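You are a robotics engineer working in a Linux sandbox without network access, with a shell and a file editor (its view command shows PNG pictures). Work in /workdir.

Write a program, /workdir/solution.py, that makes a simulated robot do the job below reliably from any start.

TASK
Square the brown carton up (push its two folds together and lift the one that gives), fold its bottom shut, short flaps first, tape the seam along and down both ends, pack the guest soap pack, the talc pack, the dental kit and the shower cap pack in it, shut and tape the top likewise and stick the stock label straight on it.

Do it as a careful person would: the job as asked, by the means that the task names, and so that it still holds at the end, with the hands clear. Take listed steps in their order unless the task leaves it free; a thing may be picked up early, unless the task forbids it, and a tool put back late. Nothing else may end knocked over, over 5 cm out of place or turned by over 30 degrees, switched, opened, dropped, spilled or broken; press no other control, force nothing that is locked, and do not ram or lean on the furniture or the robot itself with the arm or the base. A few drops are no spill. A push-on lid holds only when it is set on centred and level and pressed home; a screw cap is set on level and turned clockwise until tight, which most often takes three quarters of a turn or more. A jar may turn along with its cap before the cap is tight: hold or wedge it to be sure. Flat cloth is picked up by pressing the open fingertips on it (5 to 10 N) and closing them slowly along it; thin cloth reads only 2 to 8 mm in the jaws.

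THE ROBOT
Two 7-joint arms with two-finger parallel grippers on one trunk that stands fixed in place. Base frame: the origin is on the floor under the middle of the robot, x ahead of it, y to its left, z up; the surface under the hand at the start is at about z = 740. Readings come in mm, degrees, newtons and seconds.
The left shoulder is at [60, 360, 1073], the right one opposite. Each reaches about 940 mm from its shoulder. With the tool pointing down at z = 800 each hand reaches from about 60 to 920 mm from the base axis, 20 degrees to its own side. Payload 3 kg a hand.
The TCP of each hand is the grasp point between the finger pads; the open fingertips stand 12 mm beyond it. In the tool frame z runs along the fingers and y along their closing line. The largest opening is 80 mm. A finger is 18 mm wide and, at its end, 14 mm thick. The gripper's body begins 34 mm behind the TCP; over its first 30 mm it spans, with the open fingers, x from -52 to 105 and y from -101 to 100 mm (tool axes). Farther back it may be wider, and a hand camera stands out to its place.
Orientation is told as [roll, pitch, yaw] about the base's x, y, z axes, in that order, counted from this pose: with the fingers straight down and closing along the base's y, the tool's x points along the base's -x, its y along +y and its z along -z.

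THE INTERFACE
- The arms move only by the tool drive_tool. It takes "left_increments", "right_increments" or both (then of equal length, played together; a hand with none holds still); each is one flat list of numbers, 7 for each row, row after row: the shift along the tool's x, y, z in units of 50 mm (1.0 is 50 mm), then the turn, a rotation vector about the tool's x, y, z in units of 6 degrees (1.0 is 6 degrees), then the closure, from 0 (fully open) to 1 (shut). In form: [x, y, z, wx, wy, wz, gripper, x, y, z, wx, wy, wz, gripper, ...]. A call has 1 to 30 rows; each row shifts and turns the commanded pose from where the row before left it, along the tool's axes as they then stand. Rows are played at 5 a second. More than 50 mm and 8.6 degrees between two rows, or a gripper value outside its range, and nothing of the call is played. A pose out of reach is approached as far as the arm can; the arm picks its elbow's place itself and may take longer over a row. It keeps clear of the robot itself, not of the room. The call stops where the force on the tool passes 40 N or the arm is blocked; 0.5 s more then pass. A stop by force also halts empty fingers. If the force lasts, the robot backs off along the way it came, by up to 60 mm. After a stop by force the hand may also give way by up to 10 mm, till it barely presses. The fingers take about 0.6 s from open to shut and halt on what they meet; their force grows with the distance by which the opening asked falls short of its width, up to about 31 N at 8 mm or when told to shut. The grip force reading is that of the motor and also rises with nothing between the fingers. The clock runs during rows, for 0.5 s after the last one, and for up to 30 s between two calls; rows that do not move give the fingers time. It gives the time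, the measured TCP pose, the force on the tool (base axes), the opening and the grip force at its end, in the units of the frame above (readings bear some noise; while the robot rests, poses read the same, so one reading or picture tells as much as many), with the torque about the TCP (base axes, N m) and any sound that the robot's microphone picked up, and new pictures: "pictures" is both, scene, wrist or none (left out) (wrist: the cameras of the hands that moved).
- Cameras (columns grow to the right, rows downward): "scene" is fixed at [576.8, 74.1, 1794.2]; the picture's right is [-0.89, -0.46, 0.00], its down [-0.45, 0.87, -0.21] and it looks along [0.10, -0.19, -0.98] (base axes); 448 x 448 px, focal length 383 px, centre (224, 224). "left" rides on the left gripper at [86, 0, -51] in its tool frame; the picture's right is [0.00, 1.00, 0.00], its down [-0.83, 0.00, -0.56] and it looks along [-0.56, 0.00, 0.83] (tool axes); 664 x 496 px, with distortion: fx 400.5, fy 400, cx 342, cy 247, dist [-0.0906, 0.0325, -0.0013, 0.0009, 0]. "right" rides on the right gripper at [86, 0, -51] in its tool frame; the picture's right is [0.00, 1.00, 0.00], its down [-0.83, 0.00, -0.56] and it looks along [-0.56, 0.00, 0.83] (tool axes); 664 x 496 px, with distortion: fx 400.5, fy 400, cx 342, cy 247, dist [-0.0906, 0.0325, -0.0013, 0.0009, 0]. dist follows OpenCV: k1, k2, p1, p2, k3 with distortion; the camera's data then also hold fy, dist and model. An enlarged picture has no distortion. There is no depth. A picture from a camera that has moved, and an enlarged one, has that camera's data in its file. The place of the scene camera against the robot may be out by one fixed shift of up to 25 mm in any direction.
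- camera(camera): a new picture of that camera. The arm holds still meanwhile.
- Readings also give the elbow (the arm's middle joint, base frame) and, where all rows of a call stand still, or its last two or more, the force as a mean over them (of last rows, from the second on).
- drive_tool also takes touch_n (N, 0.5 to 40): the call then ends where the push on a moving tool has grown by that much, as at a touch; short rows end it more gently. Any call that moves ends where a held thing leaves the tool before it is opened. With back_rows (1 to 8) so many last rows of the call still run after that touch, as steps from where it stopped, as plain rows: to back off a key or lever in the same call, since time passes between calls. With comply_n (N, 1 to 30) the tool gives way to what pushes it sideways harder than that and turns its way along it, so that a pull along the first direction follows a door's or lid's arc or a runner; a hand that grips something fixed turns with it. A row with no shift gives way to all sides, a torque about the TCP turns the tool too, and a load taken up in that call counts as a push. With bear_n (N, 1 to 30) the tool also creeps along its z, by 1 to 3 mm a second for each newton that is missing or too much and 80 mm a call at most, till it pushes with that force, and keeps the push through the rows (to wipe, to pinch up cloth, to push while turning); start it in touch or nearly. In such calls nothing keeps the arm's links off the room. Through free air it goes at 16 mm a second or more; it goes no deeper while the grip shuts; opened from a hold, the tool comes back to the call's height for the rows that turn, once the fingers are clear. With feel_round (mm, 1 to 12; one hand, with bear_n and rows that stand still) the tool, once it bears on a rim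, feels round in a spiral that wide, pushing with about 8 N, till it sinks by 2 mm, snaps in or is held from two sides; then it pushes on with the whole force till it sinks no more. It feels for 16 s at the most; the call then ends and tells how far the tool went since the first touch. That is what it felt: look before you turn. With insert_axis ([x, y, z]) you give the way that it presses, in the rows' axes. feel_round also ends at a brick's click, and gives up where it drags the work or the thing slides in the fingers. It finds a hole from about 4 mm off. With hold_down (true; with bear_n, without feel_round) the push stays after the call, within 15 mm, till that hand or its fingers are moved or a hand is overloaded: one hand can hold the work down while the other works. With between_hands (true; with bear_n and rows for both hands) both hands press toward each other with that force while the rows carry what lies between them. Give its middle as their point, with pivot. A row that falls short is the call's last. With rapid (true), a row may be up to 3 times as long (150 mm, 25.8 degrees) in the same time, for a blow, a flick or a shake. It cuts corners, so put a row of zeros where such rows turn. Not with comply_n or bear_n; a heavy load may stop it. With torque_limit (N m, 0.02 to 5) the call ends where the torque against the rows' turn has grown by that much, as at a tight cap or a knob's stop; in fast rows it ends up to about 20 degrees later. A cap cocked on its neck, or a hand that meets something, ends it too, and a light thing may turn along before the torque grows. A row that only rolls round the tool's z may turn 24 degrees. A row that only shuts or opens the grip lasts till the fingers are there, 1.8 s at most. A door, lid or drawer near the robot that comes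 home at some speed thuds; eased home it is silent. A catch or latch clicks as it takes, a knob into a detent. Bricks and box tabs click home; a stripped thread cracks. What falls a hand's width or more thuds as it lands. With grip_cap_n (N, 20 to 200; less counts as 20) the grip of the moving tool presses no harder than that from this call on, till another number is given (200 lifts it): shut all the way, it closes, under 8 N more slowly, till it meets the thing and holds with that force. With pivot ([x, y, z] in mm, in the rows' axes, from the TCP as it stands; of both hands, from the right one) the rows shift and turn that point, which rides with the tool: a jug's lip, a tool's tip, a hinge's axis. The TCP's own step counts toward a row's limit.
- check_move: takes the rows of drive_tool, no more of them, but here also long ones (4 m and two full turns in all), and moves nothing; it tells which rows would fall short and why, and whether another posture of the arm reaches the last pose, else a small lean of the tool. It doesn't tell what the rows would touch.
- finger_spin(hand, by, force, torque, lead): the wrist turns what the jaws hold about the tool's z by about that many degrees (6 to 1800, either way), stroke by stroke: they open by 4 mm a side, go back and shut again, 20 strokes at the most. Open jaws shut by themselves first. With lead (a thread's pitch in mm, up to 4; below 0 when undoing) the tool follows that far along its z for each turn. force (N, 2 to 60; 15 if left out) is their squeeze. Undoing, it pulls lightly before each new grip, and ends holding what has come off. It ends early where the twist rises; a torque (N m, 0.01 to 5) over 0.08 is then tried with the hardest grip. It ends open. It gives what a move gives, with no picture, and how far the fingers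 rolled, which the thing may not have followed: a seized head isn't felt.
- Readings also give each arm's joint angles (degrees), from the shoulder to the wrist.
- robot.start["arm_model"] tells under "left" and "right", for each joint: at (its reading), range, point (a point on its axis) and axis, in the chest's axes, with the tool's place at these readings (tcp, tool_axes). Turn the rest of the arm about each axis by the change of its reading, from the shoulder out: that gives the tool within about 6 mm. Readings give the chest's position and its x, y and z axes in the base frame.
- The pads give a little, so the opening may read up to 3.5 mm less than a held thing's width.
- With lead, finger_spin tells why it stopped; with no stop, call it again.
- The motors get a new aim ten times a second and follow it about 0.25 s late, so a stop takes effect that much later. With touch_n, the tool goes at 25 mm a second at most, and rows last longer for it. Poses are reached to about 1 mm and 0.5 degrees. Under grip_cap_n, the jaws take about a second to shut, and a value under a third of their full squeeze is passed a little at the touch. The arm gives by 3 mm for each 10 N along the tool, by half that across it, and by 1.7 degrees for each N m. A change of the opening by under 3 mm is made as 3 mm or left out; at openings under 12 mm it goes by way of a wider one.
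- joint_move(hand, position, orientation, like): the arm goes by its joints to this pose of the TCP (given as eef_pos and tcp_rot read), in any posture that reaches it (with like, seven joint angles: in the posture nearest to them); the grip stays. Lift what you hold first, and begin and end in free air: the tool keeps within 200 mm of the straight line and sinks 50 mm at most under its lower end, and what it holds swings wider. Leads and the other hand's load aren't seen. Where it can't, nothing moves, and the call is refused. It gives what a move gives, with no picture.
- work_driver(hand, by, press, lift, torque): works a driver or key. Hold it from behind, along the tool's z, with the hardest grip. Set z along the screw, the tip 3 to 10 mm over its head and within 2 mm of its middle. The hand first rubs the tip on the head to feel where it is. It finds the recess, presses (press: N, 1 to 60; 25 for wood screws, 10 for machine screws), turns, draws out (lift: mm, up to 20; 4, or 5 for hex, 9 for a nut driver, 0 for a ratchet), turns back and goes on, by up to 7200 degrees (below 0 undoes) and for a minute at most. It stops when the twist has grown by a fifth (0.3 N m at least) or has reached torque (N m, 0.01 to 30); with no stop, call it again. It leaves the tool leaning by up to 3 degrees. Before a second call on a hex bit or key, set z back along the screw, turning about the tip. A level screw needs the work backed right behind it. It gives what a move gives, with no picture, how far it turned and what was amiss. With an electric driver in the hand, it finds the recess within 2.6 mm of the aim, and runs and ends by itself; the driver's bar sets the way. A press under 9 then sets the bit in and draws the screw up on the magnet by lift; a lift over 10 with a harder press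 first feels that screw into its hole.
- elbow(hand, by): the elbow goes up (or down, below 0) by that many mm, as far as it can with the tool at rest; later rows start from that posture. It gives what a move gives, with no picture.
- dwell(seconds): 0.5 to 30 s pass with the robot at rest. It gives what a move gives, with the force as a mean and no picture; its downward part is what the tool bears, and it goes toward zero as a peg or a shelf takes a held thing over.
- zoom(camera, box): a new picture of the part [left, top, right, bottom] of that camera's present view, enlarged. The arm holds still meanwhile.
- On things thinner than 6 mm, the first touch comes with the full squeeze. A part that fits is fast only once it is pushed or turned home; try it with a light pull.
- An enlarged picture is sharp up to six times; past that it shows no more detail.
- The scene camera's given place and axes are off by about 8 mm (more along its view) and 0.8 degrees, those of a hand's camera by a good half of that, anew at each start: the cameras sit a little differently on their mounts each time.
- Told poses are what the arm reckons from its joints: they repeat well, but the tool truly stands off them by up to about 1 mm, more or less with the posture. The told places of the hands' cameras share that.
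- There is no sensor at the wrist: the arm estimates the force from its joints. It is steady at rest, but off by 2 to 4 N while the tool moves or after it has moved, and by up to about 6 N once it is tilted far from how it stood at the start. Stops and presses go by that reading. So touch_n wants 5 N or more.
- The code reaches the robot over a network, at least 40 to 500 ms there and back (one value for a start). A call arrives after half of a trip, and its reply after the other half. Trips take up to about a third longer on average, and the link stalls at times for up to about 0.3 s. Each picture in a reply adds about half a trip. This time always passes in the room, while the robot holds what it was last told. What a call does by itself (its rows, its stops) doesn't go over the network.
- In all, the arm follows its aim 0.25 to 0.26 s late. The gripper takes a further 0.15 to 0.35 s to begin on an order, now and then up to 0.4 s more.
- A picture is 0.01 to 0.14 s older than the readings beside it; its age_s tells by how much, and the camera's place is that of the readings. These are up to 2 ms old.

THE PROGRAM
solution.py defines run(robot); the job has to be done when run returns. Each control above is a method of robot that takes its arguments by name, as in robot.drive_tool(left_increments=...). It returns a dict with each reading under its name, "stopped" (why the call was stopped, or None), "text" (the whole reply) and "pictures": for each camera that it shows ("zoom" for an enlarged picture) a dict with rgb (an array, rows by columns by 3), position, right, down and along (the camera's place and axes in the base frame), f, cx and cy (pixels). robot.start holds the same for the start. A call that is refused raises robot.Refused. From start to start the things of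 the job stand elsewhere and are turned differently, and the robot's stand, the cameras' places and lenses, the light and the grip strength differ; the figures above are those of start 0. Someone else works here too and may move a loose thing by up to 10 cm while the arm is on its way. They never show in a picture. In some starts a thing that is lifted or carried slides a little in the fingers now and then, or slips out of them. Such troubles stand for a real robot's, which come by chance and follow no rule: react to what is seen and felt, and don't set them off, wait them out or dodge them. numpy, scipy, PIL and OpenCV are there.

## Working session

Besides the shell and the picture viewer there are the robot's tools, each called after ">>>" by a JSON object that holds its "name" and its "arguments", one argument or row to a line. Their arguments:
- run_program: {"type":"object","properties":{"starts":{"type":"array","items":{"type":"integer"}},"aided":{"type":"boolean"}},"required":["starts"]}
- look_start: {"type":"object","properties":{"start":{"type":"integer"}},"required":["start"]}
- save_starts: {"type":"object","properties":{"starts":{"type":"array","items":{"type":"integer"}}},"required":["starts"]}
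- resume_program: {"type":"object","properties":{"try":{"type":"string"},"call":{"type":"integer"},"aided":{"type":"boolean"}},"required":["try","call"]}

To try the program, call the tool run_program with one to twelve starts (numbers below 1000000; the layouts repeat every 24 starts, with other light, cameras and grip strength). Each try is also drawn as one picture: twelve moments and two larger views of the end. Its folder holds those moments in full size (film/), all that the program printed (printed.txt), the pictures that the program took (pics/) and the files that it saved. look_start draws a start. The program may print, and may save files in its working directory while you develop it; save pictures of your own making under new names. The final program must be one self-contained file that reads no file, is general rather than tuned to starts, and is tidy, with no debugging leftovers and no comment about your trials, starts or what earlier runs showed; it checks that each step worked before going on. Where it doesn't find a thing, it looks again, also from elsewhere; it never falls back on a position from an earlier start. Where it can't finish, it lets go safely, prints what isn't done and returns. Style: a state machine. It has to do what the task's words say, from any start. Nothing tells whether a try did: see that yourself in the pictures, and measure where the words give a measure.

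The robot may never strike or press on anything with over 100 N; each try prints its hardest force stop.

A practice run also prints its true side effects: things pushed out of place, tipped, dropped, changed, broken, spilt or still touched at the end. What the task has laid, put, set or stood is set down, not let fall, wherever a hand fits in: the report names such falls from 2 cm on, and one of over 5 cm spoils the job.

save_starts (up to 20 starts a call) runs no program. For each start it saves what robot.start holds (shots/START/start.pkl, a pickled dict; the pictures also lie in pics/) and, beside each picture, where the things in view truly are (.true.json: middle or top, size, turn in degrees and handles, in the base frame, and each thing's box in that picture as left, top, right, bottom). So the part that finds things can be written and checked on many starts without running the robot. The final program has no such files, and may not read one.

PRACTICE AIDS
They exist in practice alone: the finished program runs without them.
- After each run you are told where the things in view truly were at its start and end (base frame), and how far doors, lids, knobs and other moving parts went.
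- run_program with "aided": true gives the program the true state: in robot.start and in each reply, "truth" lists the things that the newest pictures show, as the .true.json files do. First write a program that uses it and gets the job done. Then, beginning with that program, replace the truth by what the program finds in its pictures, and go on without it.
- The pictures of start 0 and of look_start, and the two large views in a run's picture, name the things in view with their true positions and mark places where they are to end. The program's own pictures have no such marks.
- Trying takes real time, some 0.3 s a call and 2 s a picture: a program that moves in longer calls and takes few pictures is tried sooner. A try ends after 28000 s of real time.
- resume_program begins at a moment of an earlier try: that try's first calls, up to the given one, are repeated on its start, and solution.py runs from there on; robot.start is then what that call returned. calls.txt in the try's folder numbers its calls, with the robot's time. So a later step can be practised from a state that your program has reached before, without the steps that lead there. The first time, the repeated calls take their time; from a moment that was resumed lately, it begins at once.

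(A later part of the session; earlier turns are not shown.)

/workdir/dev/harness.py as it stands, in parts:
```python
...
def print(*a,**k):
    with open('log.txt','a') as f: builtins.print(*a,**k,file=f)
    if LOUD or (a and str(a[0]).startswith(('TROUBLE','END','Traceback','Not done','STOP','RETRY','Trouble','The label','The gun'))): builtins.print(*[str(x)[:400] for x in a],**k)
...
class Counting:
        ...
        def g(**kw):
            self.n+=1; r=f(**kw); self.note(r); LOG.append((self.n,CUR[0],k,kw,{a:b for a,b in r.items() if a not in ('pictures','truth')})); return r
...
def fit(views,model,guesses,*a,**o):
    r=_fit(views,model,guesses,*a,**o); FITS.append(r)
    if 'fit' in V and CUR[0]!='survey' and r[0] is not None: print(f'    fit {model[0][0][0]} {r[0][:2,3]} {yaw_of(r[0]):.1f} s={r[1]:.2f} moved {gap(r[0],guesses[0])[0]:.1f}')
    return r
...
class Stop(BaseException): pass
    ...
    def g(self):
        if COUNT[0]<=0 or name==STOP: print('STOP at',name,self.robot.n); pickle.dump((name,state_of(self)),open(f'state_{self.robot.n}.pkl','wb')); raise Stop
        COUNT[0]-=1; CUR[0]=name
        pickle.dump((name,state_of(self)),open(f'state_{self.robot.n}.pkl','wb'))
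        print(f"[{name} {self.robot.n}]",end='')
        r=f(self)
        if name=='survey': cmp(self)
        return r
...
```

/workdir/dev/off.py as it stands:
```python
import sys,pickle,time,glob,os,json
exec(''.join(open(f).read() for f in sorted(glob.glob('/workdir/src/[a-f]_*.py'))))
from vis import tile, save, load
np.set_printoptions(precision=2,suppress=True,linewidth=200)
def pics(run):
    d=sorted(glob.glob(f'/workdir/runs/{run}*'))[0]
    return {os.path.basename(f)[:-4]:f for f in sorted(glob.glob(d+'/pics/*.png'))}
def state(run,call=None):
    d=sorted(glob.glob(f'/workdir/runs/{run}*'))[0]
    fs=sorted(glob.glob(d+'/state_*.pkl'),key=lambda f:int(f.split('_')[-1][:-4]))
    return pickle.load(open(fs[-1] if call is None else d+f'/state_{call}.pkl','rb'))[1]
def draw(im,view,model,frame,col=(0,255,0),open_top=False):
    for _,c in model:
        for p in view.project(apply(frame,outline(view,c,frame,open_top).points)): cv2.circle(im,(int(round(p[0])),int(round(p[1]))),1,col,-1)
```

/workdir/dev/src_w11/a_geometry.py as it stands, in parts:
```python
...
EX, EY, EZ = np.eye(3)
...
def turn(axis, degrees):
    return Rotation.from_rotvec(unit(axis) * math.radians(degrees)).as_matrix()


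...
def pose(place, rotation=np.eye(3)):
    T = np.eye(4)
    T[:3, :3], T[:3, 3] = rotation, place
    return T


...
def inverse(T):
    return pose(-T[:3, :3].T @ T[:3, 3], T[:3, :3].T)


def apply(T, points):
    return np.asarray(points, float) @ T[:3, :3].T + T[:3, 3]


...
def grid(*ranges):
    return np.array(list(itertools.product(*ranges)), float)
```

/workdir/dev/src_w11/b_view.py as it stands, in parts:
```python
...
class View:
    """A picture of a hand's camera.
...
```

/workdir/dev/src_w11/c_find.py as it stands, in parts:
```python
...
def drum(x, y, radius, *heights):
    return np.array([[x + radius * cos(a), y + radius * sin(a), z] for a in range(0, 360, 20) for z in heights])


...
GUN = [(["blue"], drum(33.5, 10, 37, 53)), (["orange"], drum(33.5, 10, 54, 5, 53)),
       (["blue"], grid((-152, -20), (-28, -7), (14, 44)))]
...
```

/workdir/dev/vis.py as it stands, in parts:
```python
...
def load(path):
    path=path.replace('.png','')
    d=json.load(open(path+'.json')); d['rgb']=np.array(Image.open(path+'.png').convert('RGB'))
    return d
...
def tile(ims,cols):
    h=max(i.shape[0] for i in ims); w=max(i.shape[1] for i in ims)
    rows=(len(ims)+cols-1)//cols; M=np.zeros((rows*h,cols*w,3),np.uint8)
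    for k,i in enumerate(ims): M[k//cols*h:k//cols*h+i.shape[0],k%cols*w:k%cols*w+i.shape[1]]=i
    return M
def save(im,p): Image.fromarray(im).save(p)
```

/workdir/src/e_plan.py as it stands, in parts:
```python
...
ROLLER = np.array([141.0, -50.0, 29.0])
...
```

```bash
cd /workdir; sed -n 470,903p src/f_job.py
```

```text
        """Takes the squared carton between both hands and stands it up with its bottom on top."""
        def hand_at(hand, angle, height, overlap):
            grip = pose([-10, SIDE[hand] * (125.5 - overlap), 33.5], turn(EY, -18) @ inward(hand, 90, EZ))
            return pose(height * EZ, turn(EY, angle)) @ grip

        self.arms.settle("right", 0)
        self.arms.travel(self.both(hand_at, (0, 200, -45)), jaws=48)
        self.carry_carton(hand_at, (0, 78.5), [(0, 165), (90, 170), (90, 135)], (90, 126.5), spin=6)
        self.arms.travel(self.both(hand_at, (60, 300, -70)))
        return "check_standing"

    def check_standing(self):
        self.shape, lying_at = "open", self.carton
        with contextlib.suppress(Trouble):
            if self.flap_edges(self.find_carton(), -16, 20) > 0.05:
                self.table.flat_way = []
                self.tick("square the carton")
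                return "fold_short"
        self.carton = lying_at
        return "size_up"

    # ------------------------------------------------------------ flaps

    def fold_short(self):
        """Bends both short flaps in, so far past level that they do not spring up again."""
        arms, first = self.arms, 0 if self.bottom_up else -40

        def hand_at(hand, angle, offset=12, away=0):
            radius = np.interp(angle, (-40, 0, 60, 90, 135), (68, 58, 48, 42, 36))
            rotation = inward(hand, np.interp(angle, (135, 165), (25, 12)), -EX)
            place = flap_point(hand, 110, self.rim - 6, angle, radius, offset)
            return tip_pose(place + away * np.array([0, 0.3 * SIDE[hand], 1]), rotation, [0, -47 * SIDE[hand], 8])

        arms.travel(self.both(hand_at, (first, 30, 80)), jaws=80)
        arms.go(self.both(hand_at, (first, 30)), step=25)
        arms.go(self.both(hand_at, *((angle,) for angle in np.linspace(first, 151, 19))), step=10, rest=3)
        self.robot.dwell(seconds=30)
        arms.go(self.both(hand_at, *((angle,) for angle in np.linspace(151, 40, 9))), step=15)
        arms.travel(self.both(hand_at, (40, 12, 100)))
        return "check_short_flaps"

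    def check_short_flaps(self):
        views = self.find_carton()
        covered = min(self.shows([view], "card", (-50, 50), (57 * SIDE[hand], 100 * SIDE[hand]), self.rim - 3)
                      for hand, view in zip(HANDS, views))
        return "turn_carton" if covered > 0.6 and self.flap_edges(views, 70, 104) > 0.2 else "fold_short"

    def carton_goal(self):
        """Where the carton is to stand next, and whether with its length across; it does so only to be packed."""
        across = not self.bottom_up and bool(self.table.packs)
        return self.table.packing_place if across else self.table.work_place, across

    def turn_carton(self):
        """Pinches the near flap and gives the carton a quarter turn on the table, onto the work place."""
        arms = self.arms
        goal, across = self.carton_goal()
        start, turned = self.carton @ QUARTER_TURN if self.across == across else self.carton, goal @ QUARTER_TURN
        splay = 0 if across or self.bottom_up else 30
        half, hinge = self.side_hinges(across)
        flap = np.array([-sin(splay), 0, cos(splay)])
        pinch, over = pose(np.array([-half, 0, hinge]) + 62 * flap, axes(-flap, EY)), pose([0, 0, -60])
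        self.make_way()
        arms.travel({"left": raised(start @ pinch @ over, 20)}, jaws=56)
        arms.go({"left": [start @ pinch @ over, start @ pinch]}, step=20)
        arms.jaws(0, "left")
        if not 0.8 < arms.opening("left") < 8:
            raise Trouble("the flap is not in the fingers")
        try:
            arms.go({"left": [blend(start, turned, k / 12) @ pinch for k in range(1, 13)]}, step=15, rest=2)
        finally:
            reached = arms.aim["left"] @ inverse(pinch)
            reached = on_table(*reached[:2, 3], yaw_of(reached))
            self.across = across == (gap(reached, turned)[1] < 45)
            self.carton = reached @ inverse(QUARTER_TURN) if self.across == across else reached
        arms.jaws(56, "left")
        arms.travel({"left": turned @ pinch @ over})
        return "check_place"

    def check_place(self):
        self.find_carton()
        goal, across = self.carton_goal()
        length, angle = gap(self.carton, goal)
        if self.across != across or length > 25 or angle > 8:
            return "turn_carton"
        return "splay" if across else "fold_long"

    def fold_long(self):
        """Folds both long flaps down, then holds them shut with the left hand."""
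        arms, first = self.arms, 0 if self.bottom_up else -40

        def hand_at(hand, angle, offset=14, away=0):
            place = flap_point(hand, 75, self.rim - 2, angle, np.interp(angle, (-40, 0, 80), (68, 62, 45)), offset)
            return tip_pose(place + away * np.array([0, SIDE[hand], 1]), inward(hand, 40, SIDE[hand] * EY), [0, 0, 4])

        def hold(height):
            return self.carton @ tip_pose([-85, 0, self.rim + height], axes([sin(20), 0, -cos(20)], -EX), [0, 0, 9])

        arms.travel(self.both(hand_at, (first, 45, 60)), jaws=64)
        arms.go(self.both(hand_at, (first, 45)), step=25)
        arms.go(self.both(hand_at, (first,), (first / 2,), (0,), (15,)), step=10, rest=1)
        arms.go(self.both(hand_at, *((angle,) for angle in range(17, 46, 2))), rest=1)
        arms.go(self.both(hand_at, *((angle,) for angle in range(52, 89, 6))), step=12, rest=3)
        arms.go(self.both(hand_at, *((angle,) for angle in (70, 50, 30, 10))), step=15)
        arms.travel(self.both(hand_at, (10, 60, 70)))
        self.make_way()
        arms.travel({"left": hold(100)}, jaws=80)
        for height, jaws in ((47, 76), (41, 66), (34, 57), (27, 49), (19, 43), (10, 38), (0, 38)):
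            arms.go({"left": hold(height)}, step=8, jaws=jaws, rest=1)
        if arms.at("left")[2, 3] > hold(10)[2, 3]:
            raise Trouble("the long flaps do not shut")
        return "take_gun"

    def flip(self):
        """Takes the carton between both hands and turns it over onto its taped bottom."""
        def hand_at(hand, roll, height, overlap):
            if hand == "left":
                return tip_pose([0, 78.5 - overlap, height], turn(EZ, -10) @ inward(hand, 67, EZ), [9, -13, 12])
            tilt = np.interp(roll, (0, 180), (10, -25))
            return tip_pose([0, overlap - 78.5 - 9 * abs(sin(tilt)), height],
                            turn(EY, roll) @ inward(hand, 90 - tilt, -EZ), [0, 0, 12])

        self.arms.settle("right", 0)
        self.arms.travel(self.both(hand_at, (90, 270, -70), (0, 220, -60)), jaws=60)
        way = [(roll, 190) for roll in range(0, 181, 30)] + [(180, 70)]
        self.carry_carton(hand_at, (0, 119), way, (180, 61.5), spin=5)
        self.arms.travel(self.both(hand_at, (180, 250, -70)))
        return "check_flip"

    def check_flip(self):
        self.shape, self.bottom_up = "open", False
        self.bottom_up = self.shows(self.find_carton(), "orange", (-100, 100), (-14, 14), 179) > 0.6
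        return "flip" if self.bottom_up else "splay"

    def splay(self):
        """Bends the top flaps on the left and right outward, to make way for the hand that packs."""
        arms = self.arms

        def hand_at(hand, angle, radius, offset):
            place = flap_point(hand, *self.side_hinges(self.across), -angle, radius, -offset)
            return tip_pose(place, inward(hand, 18, SIDE[hand] * EY), [0, 0, 5])

        arms.travel(self.both(hand_at, (0, 150, 0)), jaws=56)
        arms.go(self.both(hand_at, (0, 100, 22), (0, 62, 22)), step=20)
        arms.go(self.both(hand_at, *((angle, 60, 11) for angle in np.linspace(8, 75, 10))), step=12, rest=2)
        arms.travel(self.both(hand_at, *((angle, 62, 16) for angle in (60, 45, 30, 15)), (15, 150, 16)), step=20)
        return "check_splay"

    def check_splay(self):
        views = self.find_carton()
        if self.flap_edges(views, -60, -20) < 0.045:
            return "splay"
        return "pack" if self.across else "turn_carton"

    # ------------------------------------------------------------ tape

    def look_at_gun(self):
        """Brings the right hand over the gun and looks at it from there, till it lies where it was taken to be."""
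        arms, table = self.arms, self.table
        for _ in range(4):
            hover = lookout(table.gun[0, 3] - 50, table.gun[1, 3], TABLE + 250, 0, 0)
            self.cross_over("right", hover, jaws=80)
            hover = arms.aim["right"]
            seen, table.gun_upturned = self.search(
                "tape gun", lambda views: find_gun(views, table.front, table.gun), arms.look("right"), "right")
            moved, table.gun = gap(seen, table.gun)[0], seen
            if moved < 60 and arms.aim["right"] is hover:
                return

    def grasp_gun(self, grasp, shut_to=0):
        self.arms.travel({"right": raised(grasp, 200)})
        self.pick("right", grasp, 56, 23.5, "gun's handle", shut_to)

    def take_gun(self):
        """Takes the gun by its handle, with a finger against the roll: so it does not twist in the grip."""
        arms, table, rested, self.tape_ran = self.arms, self.table, self.table.gun, False
        self.look_at_gun()
        steps = table.fetching(table.gun, self.carton_box())
        if table.gun_upturned or steps is None or gap(steps[0], gun_grasp())[1] > 90:
            raise Trouble("the tape gun cannot be taken as it lies")
        if max(gap(table.gun, rested)) > 15:
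            self.gun_place = table.gun
        self.grasp_gun(table.gun @ steps[0])
        self.grip = shifted(steps[0], 7.5 * EX)
        arms.jaws(27, "right")
        arms.go({"right": table.gun @ shifted(self.grip, 7 * EX)}, step=3, rest=1)
        arms.jaws(0, "right")
        return "tape"

    def station(self, gun):
        """A frame of the lying gun as the arguments of gun_pose."""
        local = inverse(self.carton) @ gun
        x, y, z = apply(local, ROLLER)
        return x, z, -yaw_of(local), y, 0

    def swing(self, *stations):
        """Carries the gun through these stations, low over the table and clear of the board and the carton."""
        shape, way = np.vstack([GUN_SHAPE, apply(self.grip, HAND_SHAPE)]), []
        for station in np.vstack([np.linspace(a, b, 16) for a, b in zip(stations, stations[1:])]):
            T = self.carton @ gun_pose(*station)
            T = raised(T, lack(apply(T, shape)[:, 2].min(), TABLE + 18))
            T = shifted(T, -lack(room(apply(T, shape), *self.table.board), 4) * EX)
            while room(apply(T, shape), *self.carton_box()) < 10:
                T = shifted(T, -5 * self.carton[:3, 1])
            way.append(T @ self.grip)
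        self.arms.travel({"right": way})

    def roller(self, x, height, pitch):
        return self.carton @ gun_pose(x, self.rim + height, pitch) @ self.grip

    def roll(self, *stations, step):
        self.arms.go({"right": [self.roller(*station) for station in stations]}, step=step, spin=3, rest=2)

    def meet_wall(self, end, height, pitch):
        """Brings the roller to the far (1) or near (-1) end wall, till the tape is heard or a hand feels the push."""
        def pushes():
            return end * np.array([-self.arms.force("left"), self.arms.force("right")]) @ self.carton[:3, 0]

        self.roll((134 * end, height, pitch), step=3)
        idle, earlier, signs = pushes(), len(self.arms.heard), 0
        for x in end * np.arange(126, 100, -2):
            self.roll((x, height, pitch), step=3)
            holding, pushing = pushes() - idle
            signs += "rip" in self.arms.heard[earlier:] or pushing > 4.5
            if signs >= 3 or holding > 2:
                return x
        raise Trouble("the roller does not meet the carton")

    def tape(self):
        """Rolls the tape up the far end, along the seam and down the near end, and cuts it there."""
        arms, roller, roll = self.arms, self.roller, self.roll

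        def side_hold(height):
            return self.carton @ tip_pose([21, 55, self.rim + height], inward("left", 45, EY), [0, 0, 4])

        arms.heard = ""
        self.swing(self.station(self.table.gun), (150, 0, 90, -390, 30), (145, self.rim - LEG, 90, -125, 90))
        arms.travel({"right": roller(140, -LEG, 90)}, step=30)
        wall = self.meet_wall(1, -LEG, 90)
        roll((wall, -20, 90), step=4)
        roll((134, -18, 90), (134, 8, 90), (122, 20, 85), (104, 20, 80), step=6)
        top = -arms.press("right", lambda depth: roller(104, -depth, 80), -EZ, 11, 2.2, -18, 4)
        roll((31, top, 80), step=8)
        start = arms.aim["left"]
        arms.go({"left": [shifted(start, (-10, 0, 40)), shifted(start, (-10, 150, 80)),
                          shifted(side_hold(39), (0, 40, 20)), side_hold(24)]}, jaws=80)
        arms.press("left", lambda depth: side_hold(-depth), -EZ, 12, 4, -15, 2)
        roll((-19, top, 75), (-60, top, 65), (-102, top + 1, 55), step=8)
        roll((-106, 19, 48), (-124, 17, 38), (-135, 2, 33), (-135, -21, 33), step=6)
        wall = self.meet_wall(-1, -21, 33)
        roll((wall, -LEG, 33), step=4)
        in_one_piece, arms.heard = arms.heard.count("rip") > 7 and "snap" not in arms.heard, ""
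        for pitch in range(40, 61, 4):
            roll((wall, -LEG, pitch), step=4)
            if "snap" in arms.heard:
                self.tape_ran = in_one_piece
                break
        roll((-148, -LEG, pitch), step=8)
        arms.travel({"left": [raised(arms.aim["left"], 40), shifted(arms.aim["left"], (0, 170, 110))]})
        beside = -148, self.rim - LEG, pitch, -140, 90
        arms.travel({"right": self.carton @ gun_pose(*beside) @ self.grip}, step=30)
        self.swing(beside, self.station(self.table.gun))
        self.set_down("right", self.table.gun @ self.grip, 23.5)
        return "check_gun"

    def check_gun(self):
        """Looks whether the gun lies in its place, and if not, how to get it there."""
        table = self.table
        try:
            self.look_at_gun()
        except Trouble:
            return "rake_gun"
        length, angle = gap(table.gun, self.gun_place)
        if length < 25 and angle < 15 and not table.gun_upturned:
            return "check_tape"
        if table.gun_room([table.gun], self.carton_box()) < 5:
            return "rake_gun"
        return "turn_gun_over" if table.gun_upturned else "fetch_gun"

    def fetch_gun(self):
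        """Carries a gun that has fallen back to its place; just over the table, if nothing is in the way."""
        table = self.table
        steps = table.fetching(self.gun_place, self.carton_box())
        if steps is None:
            return "rake_gun"
        grip, goal = steps
        start, end = table.gun @ grip, goal @ grip
        way = glide(start, end, "right")
        free = table.gun_room([way(share) @ inverse(grip) for share in np.linspace(0, 1, 20)], self.carton_box()) > 5
        self.grasp_gun(start)
        self.arms.travel({"right": [raised(T, 18 if free else self.rim + 70) for T in (start, end)]}, step=25)
        self.set_down("right", end, 23.5)
        table.gun = goal
        return "check_gun"

    def turn_gun_over(self):
        """Turns the gun end over end by its handle, which pivots in a light grip while the nose rests on the table."""
        arms, table = self.arms, self.table
        steps = table.turning_over(self.gun_place, self.carton_box())
        if steps is None:
            return "rake_gun"
        up, over, down = steps
        self.grasp_gun(up[0], 19.5)
        arms.go({"right": up}, step=20)
        arms.jaws(0, "right")
        table.gun = self.gun_place
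        arms.go({"right": over[:2]}, step=20, spin=6, exact=False)
        arms.go({"right": over[2]}, step=8)
        arms.jaws(19.5, "right")
        arms.go({"right": down}, step=20)
        arms.jaws(56, "right")
        del self.held["right"]
        arms.travel({"right": raised(down[-1], 100)})
        return "check_gun"

    def rake_gun(self):
        """Draws a gun that lies hemmed in, or leans on something, into the open with the fingertips on its roll."""
        arms, table = self.arms, self.table
        self.rise(*HANDS)
        views = self.find_carton()
        for poses in LOOKOUTS[:3]:
            arms.travel(poses)
            views += arms.look(*HANDS)
        spots = grid(np.arange(table.front, table.front + 520, 8), np.arange(-900, 200, 8), [0])
        roll = find_roll(views, spots + np.outer(np.arange(15, 250, 8) + TABLE, EZ)[:, None])
        steps = None if roll is None else table.raking(roll + 20 * EZ, self.carton_box())
        if steps is None:
            raise Trouble("the gun's roll is out of sight or out of reach")
        self.cross_over("right", raised(steps[0], 60), jaws=0)
        if not arms.go({"right": raised(steps[0], TABLE - 10 - roll[2])}, step=5, touch_n=8):
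            raise Trouble("the fingers have missed the gun's roll")
        side = self.carton[1, 3]
        spots = [(roll[0], min(roll[1], side - 260)), (table.front + 130, max(-700, min(roll[1] - 120, side - 400)))]
        way = [shifted(arms.aim["right"], (x - roll[0], y - roll[1], 0)) for x, y in spots]
        arms.go({"right": way}, step=10, exact=False, bear_n=9)
        arms.aim["right"] = arms.at("right")
        self.rise("right")
        table.gun = on_table(*spots[1], -90)
        return "check_gun"

    def check_tape(self):
        self.shape = "shut" if self.tape_ran and not self.bottom_up else "open"
        views = self.find_carton()
        if not self.tape_ran or self.shows(views, "orange", (-105, 105), (-8, 8), self.rim) < 0.75:
            return "fold_long"
        self.tick("shut and tape the bottom" if self.bottom_up else "shut and tape the top")
        return "flip" if self.bottom_up else "take_label"

    # ------------------------------------------------------------ label

    def take_label(self):
        """Peels the label off the feeder by its free end."""
        arms, table = self.arms, self.table
        self.make_way()

        def at_feeder(*stations):
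            return {"left": [table.feeder @ pose([x, 0, LABEL_HEIGHT + z], LABEL_HAND) for x, z in stations]}

        for _ in range(4):
            arms.travel(at_feeder((-120, 150), (-120, 70)), jaws=80)
            hover = arms.aim["left"]
            seen, = self.search("label feeder", lambda views: find_feeder(views, table.front, table.feeder),
                                arms.look("left"), "left")
            moved, table.feeder = max(gap(seen, table.feeder)), seen
            if moved < 15 and arms.aim["left"] is hover:
                break
        arms.go(at_feeder((-80, 4)), step=20, jaws=36)
        if arms.go(at_feeder((-54, 4)), step=8, rest=1, touch_n=10):
            raise Trouble("the fingers met something in front of the label")
        arms.go(at_feeder((-48, 14)), step=3, jaws=16, rest=1)
        arms.go(at_feeder((-41, 19)), step=3, rest=1)
        arms.jaws(0, "left")
        arms.travel(at_feeder((-36, 30), (-28, 45), (-15, 65), (0, 85), (0, 110), (-20, 150)), step=6)
        arms.travel(at_feeder((-100, 150)), step=15)
        bed = apply(table.feeder, grid(range(0, 50, 3), range(-10, 35, 3), [LABEL_HEIGHT]))
        if colour_share(arms.look("left"), bed, "white", "light") > 0.7:
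            raise Trouble("the label is still on the feeder")
        return "lay_label"

    def lay_label(self):
        """Bends the label onto the carton beside the seam; the right hand holds it there while the left lets go."""
        arms = self.arms

        def at_carton(*stations):
            return {"left": [self.carton @ pose([x, LABEL_LINE, self.rim + 1.5 + z], LABEL_HAND) for x, z in stations]}

        def thumb(height, away=0):
            rotation = turn(EZ, 20) @ inward("right", 50, EZ)
            return self.carton @ tip_pose([34, LABEL_LINE - 15 - away, self.rim + height], rotation, [-9, 0, 12.5])

        arms.travel(at_carton((-5, 130)), step=25)
        arms.go(at_carton((-5, 82), (-12, 70), (-22, 55), (-31, 38), (-37, 27)), step=4, rest=2)
        arms.travel({"right": [thumb(120, 120), thumb(25, 40), thumb(15)]}, jaws=6)
        arms.press("right", lambda depth: thumb(-depth), -EZ, 9, 4, -6, 8)
        arms.go(at_carton((-35, 27)), jaws=9, rest=3)
        arms.go(at_carton((-50, 27)), step=3, rest=2)
        arms.go(at_carton((-85, 30)), step=5)
        arms.travel(at_carton((-85, 120)))
        arms.travel({"right": [thumb(25), thumb(150, 150)]})
        return "smooth_label"

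    def smooth_label(self):
        """Presses the label down with the fingertips, from end to end."""
        arms = self.arms

        def tips(x, height):
            rotation = axes([sin(12), 0, -cos(12)], -EX)
            return self.carton @ tip_pose([x, LABEL_LINE, self.rim + height], rotation, [9, 0, 12.5])

        self.make_way()
        arms.travel({"left": tips(40, 60)}, jaws=26)
        depth = arms.press("left", lambda depth: tips(40, -depth), -EZ, 8, 3, -8, 8)
        arms.go({"left": [tips(x, height) for x in (20, 0, -20, -42) for height in (6, -depth, -depth, 6)]}, step=3.5)
        arms.travel({"left": tips(-42, 100)})
        self.smoothed = True
        return "check_label"

    def check_label(self):
        views = self.find_carton()
        label = [(["white"], grid((-57, 57), (-38, 38), [self.rim]))]
        frame, score = fit(views, label, [self.carton @ pose(LABEL_LINE * EY)], 30, 20)
        if score < SURE["label"]:
            self.smoothed = False
            return "take_label"
        if not self.smoothed:
            return "smooth_label"
        if gap(frame, self.carton)[1] > 8:
            print("The label is stuck on askew.")
            return "give_up"
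        self.tick("stick the label on")
        return "done"


def run(robot):
    Job(robot).run()
```

```bash
cd /workdir; cat dev/harness.py dev/mk.py dev/x.py dev/tgh.py; ls runs | tail -30
```

```text
# ======== dev harness
import pickle, base64, time, traceback
np.set_printoptions(precision=1, suppress=True, linewidth=220)
import builtins
def print(*a,**k):
    with open('log.txt','a') as f: builtins.print(*a,**k,file=f)
    if LOUD or (a and str(a[0]).startswith(('TROUBLE','END','Traceback','Not done','STOP','RETRY','Trouble','The label','The gun'))): builtins.print(*[str(x)[:400] for x in a],**k)
LOG=[]
class Counting:
    def __init__(self, robot, n):
        self._r=robot; self.n=n; self.start=robot.start; self.Refused=robot.Refused; self.truth={}; self.note(robot.start)
    def note(self,r):
        for t in r.get('truth',[]) or []: self.truth[t['name']]=t
        if r.get('truth'): self.last=r['truth']
    def __getattr__(self,k):
        f=getattr(self._r,k)
        def g(**kw):
            self.n+=1; r=f(**kw); self.note(r); LOG.append((self.n,CUR[0],k,kw,{a:b for a,b in r.items() if a not in ('pictures','truth')})); return r
        return g
V=set(); CUR=['']
_go=Arms.go
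def _vgo(self,goals,*a,**o):
    try: return _go(self,goals,*a,**o)
    finally:
        extra=[l for l in self.now['text'].split('\n') if not l.startswith(('time_s','left_','right_','chest','left joints','right joints','stops so far','hardest press','heard'))]
        if (CUR[0] and CUR[0] in V) or 'all' in V or (extra and 'touch_n' not in o):
            s=f'\n    #{self.robot.n}'
            for h in goals: s+=f" {h[0].upper()} p={self.at(h)[:3,3].round()} e={self.at(h)[:3,3]-self.aim[h][:3,3]} F={self.force(h)} o={self.opening(h)}"
            print(s,self.heard[:60],' / '.join(extra)[:260],end='')
SPLIT=set(); EVERY=[1]
def _sgo(self,goals,*a,**o):
    n=max(len(g) if isinstance(g,list) else 1 for g in goals.values())
    if not CUR[0] or CUR[0] not in SPLIT or n<3: return _vgo(self,goals,*a,**o)
    for k in range(0,n,EVERY[0]):
        part={h:(g[k:k+EVERY[0]] or g[-1:]) if isinstance(g,list) else g for h,g in goals.items()}
        r=_vgo(self,part,*a,**{**o,'rest':2,'pictures':'scene'}); print('        ',flaps(self.robot))
        if r: return r
    return False
Arms.go=_sgo
_fit=fit
FITS=[]
def fit(views,model,guesses,*a,**o):
    r=_fit(views,model,guesses,*a,**o); FITS.append(r)
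    if 'fit' in V and CUR[0]!='survey' and r[0] is not None: print(f'    fit {model[0][0][0]} {r[0][:2,3]} {yaw_of(r[0]):.1f} s={r[1]:.2f} moved {gap(r[0],guesses[0])[0]:.1f}')
    return r
def true_carton(robot):
    T={t['name']:t for t in getattr(robot,'last',[])}; c=T.get('brown carton')
    if not c: return None
    W=[T[k]['now'] for k in ('brown carton back wall',) if k in T] or [180-T[k]['now'] for k in ('brown carton left wall','brown carton right wall') if k in T] or [90]
    if c.get('tilt',0)<45: return on_table(*c['centre'][:2],c['yaw']+90)
    sg=1 if c['centre'][2]>830 else -1
    a=c['yaw']+sg*90+sg*(W[0]-90)*-1
    return on_table(c['centre'][0]+77*cos(a),c['centre'][1]+77*sin(a),c['yaw'])
def flaps(robot):
    T={t['name'].replace('brown carton ',''):t for t in getattr(robot,'last',[])}; s=''
    N={''.join(w[0] for w in n.split()):t['now'] for n,t in T.items() if 'now' in t}
    s='W=%g '%(N.get('lw') or N.get('rw') or 180-N.get('bw',180))
    for e in 'bt': s+=e.upper()+'['+' '.join('%.0f'%N[k+e+'f'] if k+e+'f' in N else '.' for k in 'lrfb')+'] '
    C=true_carton(robot)
    if C is not None:
        s+=f"t{T['brown carton'].get('tilt')}"
        for n in PACKS:
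            if n in T and np.linalg.norm(np.array(T[n]['centre'][:2])-C[:2,3])<110:
                s+=f" {n[:3]}={apply(inverse(C),T[n]['centre']).round().astype(int).tolist()}t{T[n].get('tilt')}"
    return s
CS=[0]
_fic=Job.fit_carton
def _vfic(self,views):
    k=len(FITS); r=_fic(self,views); CS[0]=r[-1]
    print('  fits',' '.join('%.2f'%f[1] for f in FITS[k:]),end='')
    return r
Job.fit_carton=_vfic
for _n in ('flap_edges','shows','between_hands','meet_wall'):
    def _w(self,*a,_f=getattr(Job,_n),_n=_n):
        r=_f(self,*a); print(f' {_n}={r:.3f}',end=''); return r
    setattr(Job,_n,_w)
_fp=find_pack
def find_pack(views,front,name,*known):
    r=_fp(views,front,name,*known)
    if CUR[0]!='survey' and r[0] is not None: print(f'  pack {name[:4]} {r[0][:2,3].round()} {yaw_of(r[0]):.0f} {r[1]} s={r[2]:.2f}',end='')
    return r
_fg=find_gun
def find_gun(views,front,*known):
    r=_fg(views,front,*known)
    if CUR[0]!='survey' and r[0] is not None: print(f'  gun {r[0][:2,3].round()} {yaw_of(r[0]):.0f}{"U"*r[1]} s={r[2]:.2f}',end='')
    return r
_cs=colour_share
def colour_share(views,points,*colours):
    r=_cs(views,points,*colours)
    if CUR[0]=='take_label' and 'white' in colours: print(f' bed={r:.2f}',end='')
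    return r
_fc=Job.find_carton
def _vfc(self,*a,**o):
    try: return _fc(self,*a,**o)
    finally:
        C=true_carton(self.robot); e='' if C is None else f'e={self.carton[:2,3]-C[:2,3]} {wrap(yaw_of(self.carton)-yaw_of(C),90):.1f}'
        print(f'  C {self.carton[:2,3].round()} {yaw_of(self.carton):.0f} s={CS[0]:.2f} a={self.wall_angle} {e} {flaps(self.robot)}')
Job.find_carton=_vfc
def cmp(job):
    T=job.robot.truth; tb=job.table; s=f'    front {tb.front} left {tb.left_end} Q {tb.squaring_place[:2,3]} W {tb.work_place[:2,3]} {yaw_of(tb.work_place):.0f};'
    for n,f,dy,per in [('brown carton',job.carton,90,180),('blue tape gun',tb.gun,0,360),('stock label',tb.feeder,90,180)]+[(n,p[0],0,180) for n,p in tb.packs.items()]:
        if n in T: s+=f" {n[:6]} {f[:2,3]-T[n]['centre'][:2]} {wrap(yaw_of(f)-T[n]['yaw']-dy,per):.1f}"
    print(s)
def state_of(job):
    d={k:v for k,v in job.__dict__.items() if k not in ('robot','arms','table')}
    return dict(job=d,table=job.table.__dict__ if job.table else None,arms={k:v for k,v in job.arms.__dict__.items() if k not in ('robot','now')},n=job.robot.n)
class Stop(BaseException): pass
STATES=[k for k in 'survey clear_space drag square set_walls stand_up fold_short turn_carton fold_long take_gun tape fetch_gun rake_gun turn_gun_over flip splay pack smooth_label take_label lay_label check_tape recover give_up size_up check_standing check_short_flaps check_place check_flip check_splay check_pack check_gun check_label'.split() if hasattr(Job,k)]
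def wrap_state(name):
    f=getattr(Job,name)
    def g(self):
        if COUNT[0]<=0 or name==STOP: print('STOP at',name,self.robot.n); pickle.dump((name,state_of(self)),open(f'state_{self.robot.n}.pkl','wb')); raise Stop
        COUNT[0]-=1; CUR[0]=name
        pickle.dump((name,state_of(self)),open(f'state_{self.robot.n}.pkl','wb'))
        print(f"[{name} {self.robot.n}]",end='')
        r=f(self)
        if name=='survey': cmp(self)
        return r
    setattr(Job,name,g)
for k in STATES: wrap_state(k)
def run(robot):
    if SAVED:
        name,st=pickle.loads(base64.b64decode(SAVED)); job=Job(Counting(robot,st['n'])); job.__dict__.update(st['job']); job.arms.__dict__.update(st['arms'])
        if st['table']: job.table=Table(0,0); job.table.__dict__.update(st['table'])
        name={'label':'take_label'}.get(name,name)
        if job.gun_place is None: job.gun_place=job.table.gun
        if job.table.packing_place is None: job.table.packing_place=on_table(*job.table.work_place[:2,3],0)
        for h in HANDS:
            if gap(job.arms.at(h),job.arms.aim[h])[0]>20: print('AIM RESET',h); job.arms.aim[h]=job.arms.at(h)
    else: name='survey'; job=Job(Counting(robot,0))
    try: job.run(name)
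    except Stop: pass
    except Trouble as e: print('TROUBLE',e,[f'{f.name}:{f.lineno}' for f in traceback.extract_tb(e.__traceback__)][2:])
    except Exception: print(traceback.format_exc()[-900:])
    pickle.dump(({a:b for a,b in robot.start.items() if a not in ('pictures','truth')},LOG),open('log.pkl','wb'))
    print('END',job.robot.n,job.arms.now['time_s'])
    if FINAL: job.robot.camera(camera='scene'); print(flaps(job.robot))

_fr=find_roll
def find_roll(views,spots):
    r=_fr(views,spots); print(' roll',r,end=''); return r
# usage: mk.py [from=RUN:CALL] [stop=state] [n=count] [v=a,b] [final=1] | mk.py final
import sys,glob,base64
src=''.join(open(f).read() for f in sorted(glob.glob('/workdir/src/*.py')))
if sys.argv[1:]!=['final']:
    o=dict(a.split('=') for a in sys.argv[1:]); saved=''
    if 'from' in o:
        r,c=o['from'].split(':'); saved=base64.b64encode(open(sorted(glob.glob(f'/workdir/runs/{r}*/state_{c}.pkl'))[0],'rb').read()).decode()
    src+=open('/workdir/dev/harness.py').read()+f"\nLOUD={int(o.get('loud',0))}\nSAVED={saved!r}\nSTOP={o.get('stop')!r}\nCOUNT=[{o.get('n',999)}]\nV.update({o.get('v','').split(',')!r})\nFINAL={int(o.get('final',1))}\nSPLIT.update({o.get('split','').split(',')!r})\nEVERY[0]={o.get('every',1)}\n"
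    if 'extra' in o: src+=open('/workdir/dev/'+o['extra']).read()
compile(src,'s','exec'); open('/workdir/solution.py','w').write(src)
PICS=[]
def tell(job,tag):
    a=job.arms; F=a.force('right'); T=a.now['right_torque']; o=a.opening('right')
    r=job.robot.camera(camera='right'); N={t['name']:t for t in r.get('truth',[])}; g=N.get('blue tape gun')
    G=a.at('right')@inverse(job.grip); tilt=math.degrees(math.acos(np.clip(G[2,2],-1,1)))
    PICS.append(dict(tag=tag,pic=r['pictures']['right'],at=a.at('right'),grip=job.grip,truth=g,mount=a.mount['right'],tone=a.table_tone['right'],opening=o))
    pickle.dump(PICS,open('inhand.pkl','wb'))
    print(f"\n{tag} t={r['time_s'] if 'time_s' in r else 0:.0f} o={o} plan tilt {tilt:.1f} yaw {yaw_of(G):.1f} g={g and (apply(inverse(G),g['centre']),g['yaw'],g.get('tilt'))}",end='')
_tr=Arms.travel
def _tape(self):
    arms=self.arms; legs=[]
    Arms.travel=lambda a,goals,**o: legs.append(listed(goals['right']))
    self.swing(self.station(self.table.gun), (150, 0, 90, -390, 30), (145, self.rim - LEG, 90, -125, 90))
    Arms.travel=_tr
    way=legs[0]; tell(self,'grasp')
    for a,b in ((0,1),(1,8),(8,16),(16,24),(24,32)):
        arms.travel({'right':way[a:b]}); tell(self,f'k{b}')
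        if b==1: self.robot.dwell(seconds=5); tell(self,'wait')
    arms.travel({"right": self.roller(140, -LEG, 90)}, step=30); tell(self,'wall')
    raise Stop
Job.tape=_tape
from ds import *
UP=pose([0,0,0],turn(EX,90))
def in_hand(view,frame):
    model=[(c,apply(inverse(UP),p)) for c,p in GUN]
    f,s=fit([view],model,[frame@UP],9,9); return f@inverse(UP),s
ims=[]
for run in ('076_start1','076_start13'):
    P=shots(run); st,log=pickle.load(open(f'/workdir/runs/{run}/log.pkl','rb')); R={n:r for n,_,k,kw,r in log}
    last=None
    for n,s,k,kw,r in log:
        if 'right_eef_pos' in r: last=r
        if k=='camera' and last and 15<last['right_opening']<30:
            S=P[n][3]; v=View(load(P[n][2]),S['arms']['mount']['right'],S['arms']['table_tone']['right'],22)
            T=pose(last['right_eef_pos'],Rotation.from_euler('xyz',last['right_tcp_rot'],degrees=True).as_matrix()@DOWN)@inverse(gun_grasp())
            f,sc=in_hand(v,T); D=inverse(T)@f
            print(run,n,D[:3,3].round(1),Rotation.from_matrix(D[:3,:3]).as_rotvec(degrees=True).round(1),'roller',(apply(D,ROLLER)-ROLLER).round(1),round(sc,2))
            if run=='076_start1' and len(ims)<10:
                im=load(P[n][2])['rgb'].copy(); draw(im,v,GUN,f); ims.append(im)
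save(tile([ims[i] for i in (5,6,7)],3),'m1.png')
075_start0
075_start1
075_start10
075_start13
075_start16
075_start18
075_start2
075_start20
075_start21
075_start4
076_start1
076_start13
076_start18
076_start20
077_start20
078_start0
079_start0
080_start1
080_start10
080_start13
080_start18
080_start2
080_start20
080_start21
080_start3
080_start4
080_start7
081_start3
082_start3
083_start3
```

```bash
cd /workdir/dev; cat ds.py | head -60; cat > t.py <<'E'
from ds import *
P=pickle.load(open('/workdir/runs/083_start3/inhand.pkl','rb'))
ims=[]
for p in (P[0],P[3],P[7]):
    v=View(p['pic'],p['mount'],p['tone'],p['opening']); G=p['at']@inverse(p['grip'])
    im=p['pic']['rgb'].copy(); draw(im,v,GUN,G); ims.append(im); print(p['tag'],p['truth'])
save(tile(ims,3),'m1.png')
E
python3 t.py; cat ../runs/083_start3/log.txt
```

```text
from off import *
def shots(run):
    """call -> (state name, camera, file, job state, reply)"""
    d=f'/workdir/runs/{run}'; st,log=pickle.load(open(d+'/log.pkl','rb'))
    fs=[f for f in sorted(glob.glob(d+'/pics/*.png'),key=lambda f:int(f.split('/')[-1].split('_')[0])) if not os.path.basename(f).startswith('000_')]
    cams=[(n,s,kw['camera'],r) for n,s,k,kw,r in log if k=='camera']
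    calls=sorted(int(f.split('_')[-1][:-4]) for f in glob.glob(d+'/state_*.pkl')); out={}
    for (n,s,c,r),f in zip(cams,fs):
        k=max(k for k in calls if k<n) if s!='survey' else calls[1]
        out[n]=(s,c,f,pickle.load(open(d+f'/state_{k}.pkl','rb'))[1])
    return out
def view_of(shot):
    s,c,f,S=shot; return View(load(f),S['arms']['mount'][c],S['arms']['table_tone'][c],80)
def job_of(S):
    job=Job.__new__(Job); job.__dict__.update(S['job']); job.table=Table(0,0); job.table.__dict__.update(S['table']); return job
def looks(run):
    P=shots(run)
    for n,a in P.items():
        b=P.get(n+1)
        if b and a[1]=='left' and b[1]=='right' and a[0]!='survey':
            job=job_of(a[3]); V=[view_of(a),view_of(b)]
            if a[0] in('check_standing','check_flip'): job.shape='open'
            if a[0]=='check_flip': job.bottom_up=False
            model = {"flat": FLAT_CARTON}.get(job.shape) or [(["card"], block(*((157, 227) if job.across else (227, 157)), job.rim))]
            if a[0]=='size_up': model=tube_model(90); job.shape='tube'
            job.carton,sc=fit(V,model,[job.carton],36,12,job.shape=='open')
            yield a[0],n,job,V,[a[2],b[2]]
grasp {'name': 'blue tape gun', 'centre': [783.0, -624.0, 769.0], 'size': [307.0, 125.0, 58.0], 'yaw': 25.0, 'tilt': 0, 'foot_top_z': [740.0, 798.0], 'handles': [[706.0, -678.0, 769.0]]}
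k8 {'name': 'blue tape gun', 'centre': [769.0, -468.0, 818.0], 'size': [307.0, 125.0, 58.0], 'yaw': -28.0, 'tilt': 15, 'foot_top_z': [756.0, 879.0], 'handles': [[679.0, -439.0, 826.0]]}
wall {'name': 'blue tape gun', 'centre': [844.0, -148.0, 1016.0], 'size': [307.0, 125.0, 58.0], 'yaw': 86.0, 'tilt': 91, 'foot_top_z': [862.0, 1170.0], 'handles': [[827.0, -149.0, 1109.0]]}
[take_gun 105]  gun [ 779. -626.] 25 s=0.82
grasp t=0 o=22.0 plan tilt 0.2 yaw 24.7 g=(array([-2.5, -0.1, 28.1]), 25.0, 0)
k1 t=0 o=22.0 plan tilt 0.3 yaw 24.7 g=(array([-2. , -0.2, 28.3]), 25.0, 1)
wait t=0 o=22.0 plan tilt 0.3 yaw 24.7 g=(array([-2. , -0.2, 28.3]), 25.0, 1)
k8 t=0 o=22.0 plan tilt 14.3 yaw -28.3 g=(array([-2.6,  0.8, 27.9]), -28.0, 15)
k16 t=0 o=22.0 plan tilt 30.1 yaw -89.9 g=(array([-2.1,  0. , 28.7]), -90.0, 31)
k24 t=0 o=22.0 plan tilt 57.9 yaw -90.8 g=(array([-2.4,  0.2, 27.7]), -91.0, 59)
k32 t=0 o=22.0 plan tilt 89.7 yaw -123.3 g=(array([-2.2, -0.4, 27.6]), 111.0, 91)
wall t=0 o=22.0 plan tilt 90.1 yaw 41.6 g=(array([-2.6, -0.7, 27.8]), 86.0, 91)END 129 349.0
```

View /workdir/dev/m1.png

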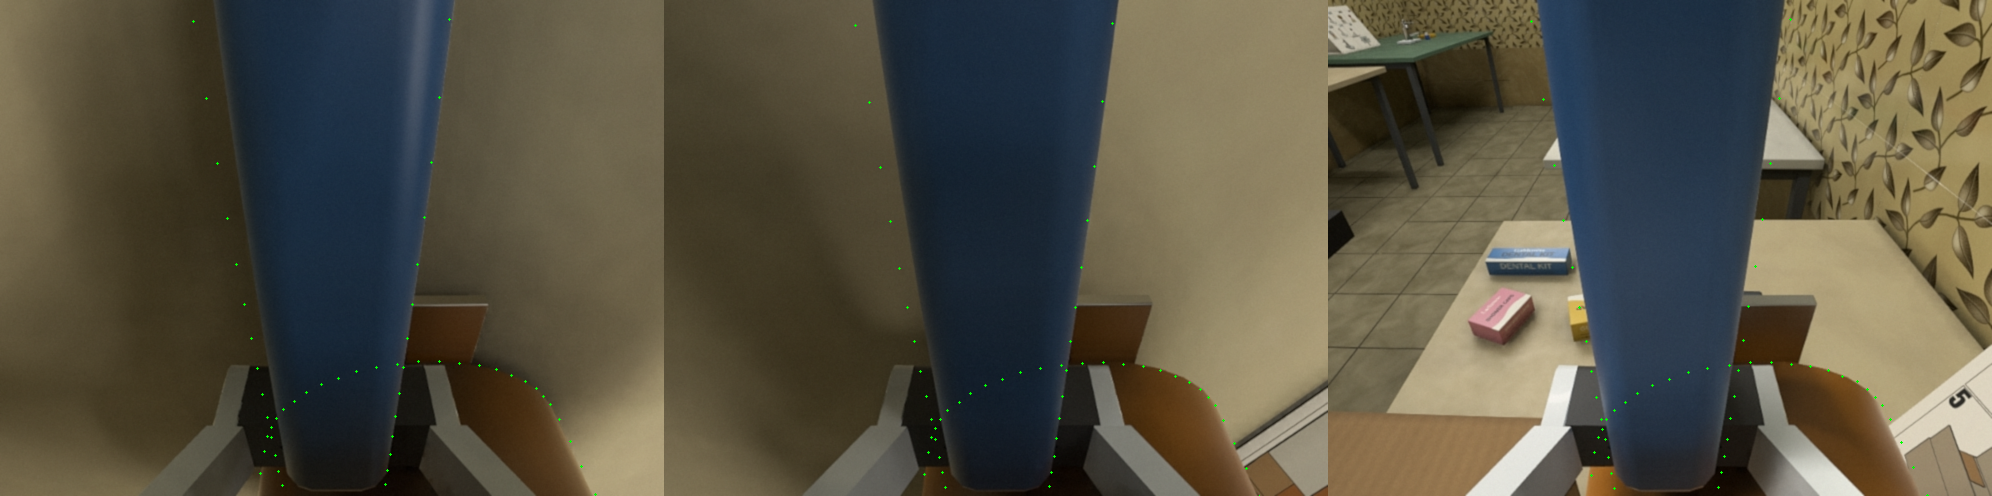

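```bash
cd /workdir/dev; cat > t.py <<'E'
from ds import *
import time
P=pickle.load(open(f'/workdir/runs/{sys.argv[1]}/inhand.pkl','rb'))
ON=pose([0,0,0],turn(EX,90))
def held(view,frame,M):
    model=[(c,apply(inverse(ON),p)) for c,p in M]
    f,s=fit([view],model,[frame@ON],12,12); return f@inverse(ON),s
ims=[]
for top in (44,41):
  M=[(["orange"], drum(33.5, 10, 54, 5, 53)),(["blue"], grid((-125, -40), (-28, -7), (14, top)))]
  for p in P:
    v=View(p['pic'],p['mount'],p['tone'],p['opening']); G=p['at']@inverse(p['grip'])
    t=time.time(); f,s=held(v,G,M); D=inverse(G)@f; g=p['truth']
    print(top,p['tag'],D[:3,3].round(1),Rotation.from_matrix(D[:3,:3]).as_rotvec(degrees=True).round(1),'roller',(apply(D,ROLLER)-ROLLER).round(1),round(s,2),'centre in fit',apply(inverse(f),g['centre']).round(1),'handle',apply(inverse(f),g['handles'][0]).round(1),round(time.time()-t,2))
    im=p['pic']['rgb'].copy(); draw(im,v,M,f); ims.append(im)
save(tile([ims[-1],ims[-5]],2),'m1.png')
E
python3 t.py 083_start3
```

```text
44 grasp [ 6.3  0.  -8.3] [ 0.   4.7 -0. ] roller [  8.2   0.  -20. ] 0.34 centre in fit [-11.8  -0.1  35.6] handle [-104.   -17.    28.3] 0.06
44 k1 [2.2 0.  0.2] [ 0.  -5.7  0. ] roller [-1.4 -0.  14.2] 0.35 centre in fit [-1.4 -0.2 28.3] handle [-94.2 -16.6  39.1] 0.05
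44 wait [ 7.4  0.  -7.9] [ 0.   4.5 -0. ] roller [  9.2  -0.  -19.1] 0.33 centre in fit [-12.2  -0.2  35.4] handle [-104.5  -17.1   28.6] 0.05
44 k8 [ 7.5  0.  -9.5] [ 0.   1.7 -0. ] roller [  8.3   0.  -13.7] 0.36 centre in fit [-11.2   0.8  37.1] handle [-104.5  -16.5   35.4] 0.05
44 k16 [ 7.5  0.  -7.5] [-0.   1.5 -0. ] roller [  8.2   0.  -11.1] 0.41 centre in fit [-10.6   0.   36. ] handle [-104.7  -16.8   34.5] 0.05
44 k24 [  9.7  -0.  -12.1] [-0.  5. -0.] roller [ 11.7  -0.  -24.4] 0.45 centre in fit [-15.5   0.2  38.6] handle [-108.4  -17.5   32.5] 0.05
44 k32 [ 10.5   0.  -12.2] [-0.   4.7 -0. ] roller [ 12.4   0.  -23.9] 0.42 centre in fit [-15.9  -0.4  38.6] handle [-108.7  -16.8   32.7] 0.05
44 wall [ 7.   0.  -8.9] [ 0.   3.2 -0. ] roller [  8.4   0.  -16.9] 0.49 centre in fit [-11.6  -0.7  36.2] handle [-104.6  -17.5   31.9] 0.05
41 grasp [ 5.1 -0.  -7.7] [ 0.  6. -0.] roller [  7.4  -0.  -22.7] 0.34 centre in fit [-11.3  -0.1  34.8] handle [-103.3  -17.    25.4] 0.05
41 k1 [ 2.6  0.  -0.8] [ 0.  -4.9  0. ] roller [-0.4  0.  11.1] 0.33 centre in fit [-2.2 -0.2 29.3] handle [-95.1 -16.6  38.7] 0.05
41 wait [ 2.4  0.  -1.7] [0.  0.2 0. ] roller [ 2.4  0.  -2.1] 0.36 centre in fit [-4.5 -0.2 30. ] handle [-97.  -17.1  30.2] 0.05
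41 k8 [ 7.4 -0.  -9.9] [ 0.   3.4 -0. ] roller [  8.9  -0.  -18.4] 0.33 centre in fit [-12.3   0.8  37.2] handle [-105.5  -16.5   32.7] 0.05
41 k16 [ 6.5  0.  -6.4] [-0.   2.6 -0. ] roller [  7.7  -0.  -12.8] 0.41 centre in fit [-10.2   0.   34.7] handle [-104.3  -16.8   31.5] 0.05
41 k24 [ 5.5  0.  -7.3] [-0.   4.1 -0. ] roller [  7.2   0.  -17.3] 0.45 centre in fit [-10.4   0.2  34.3] handle [-103.5  -17.5   29.6] 0.05
41 k32 [ 3.3  0.  -4.1] [-0.   2.7 -0. ] roller [  4.5   0.  -10.9] 0.44 centre in fit [-7.  -0.4 31.4] handle [-99.9 -16.8  28.6] 0.05
41 wall [ 6.5  0.  -7.9] [ 0.   4.3 -0. ] roller [  8.3  -0.  -18.4] 0.48 centre in fit [-11.7  -0.7  34.9] handle [-104.6  -17.5   29. ] 0.06
```

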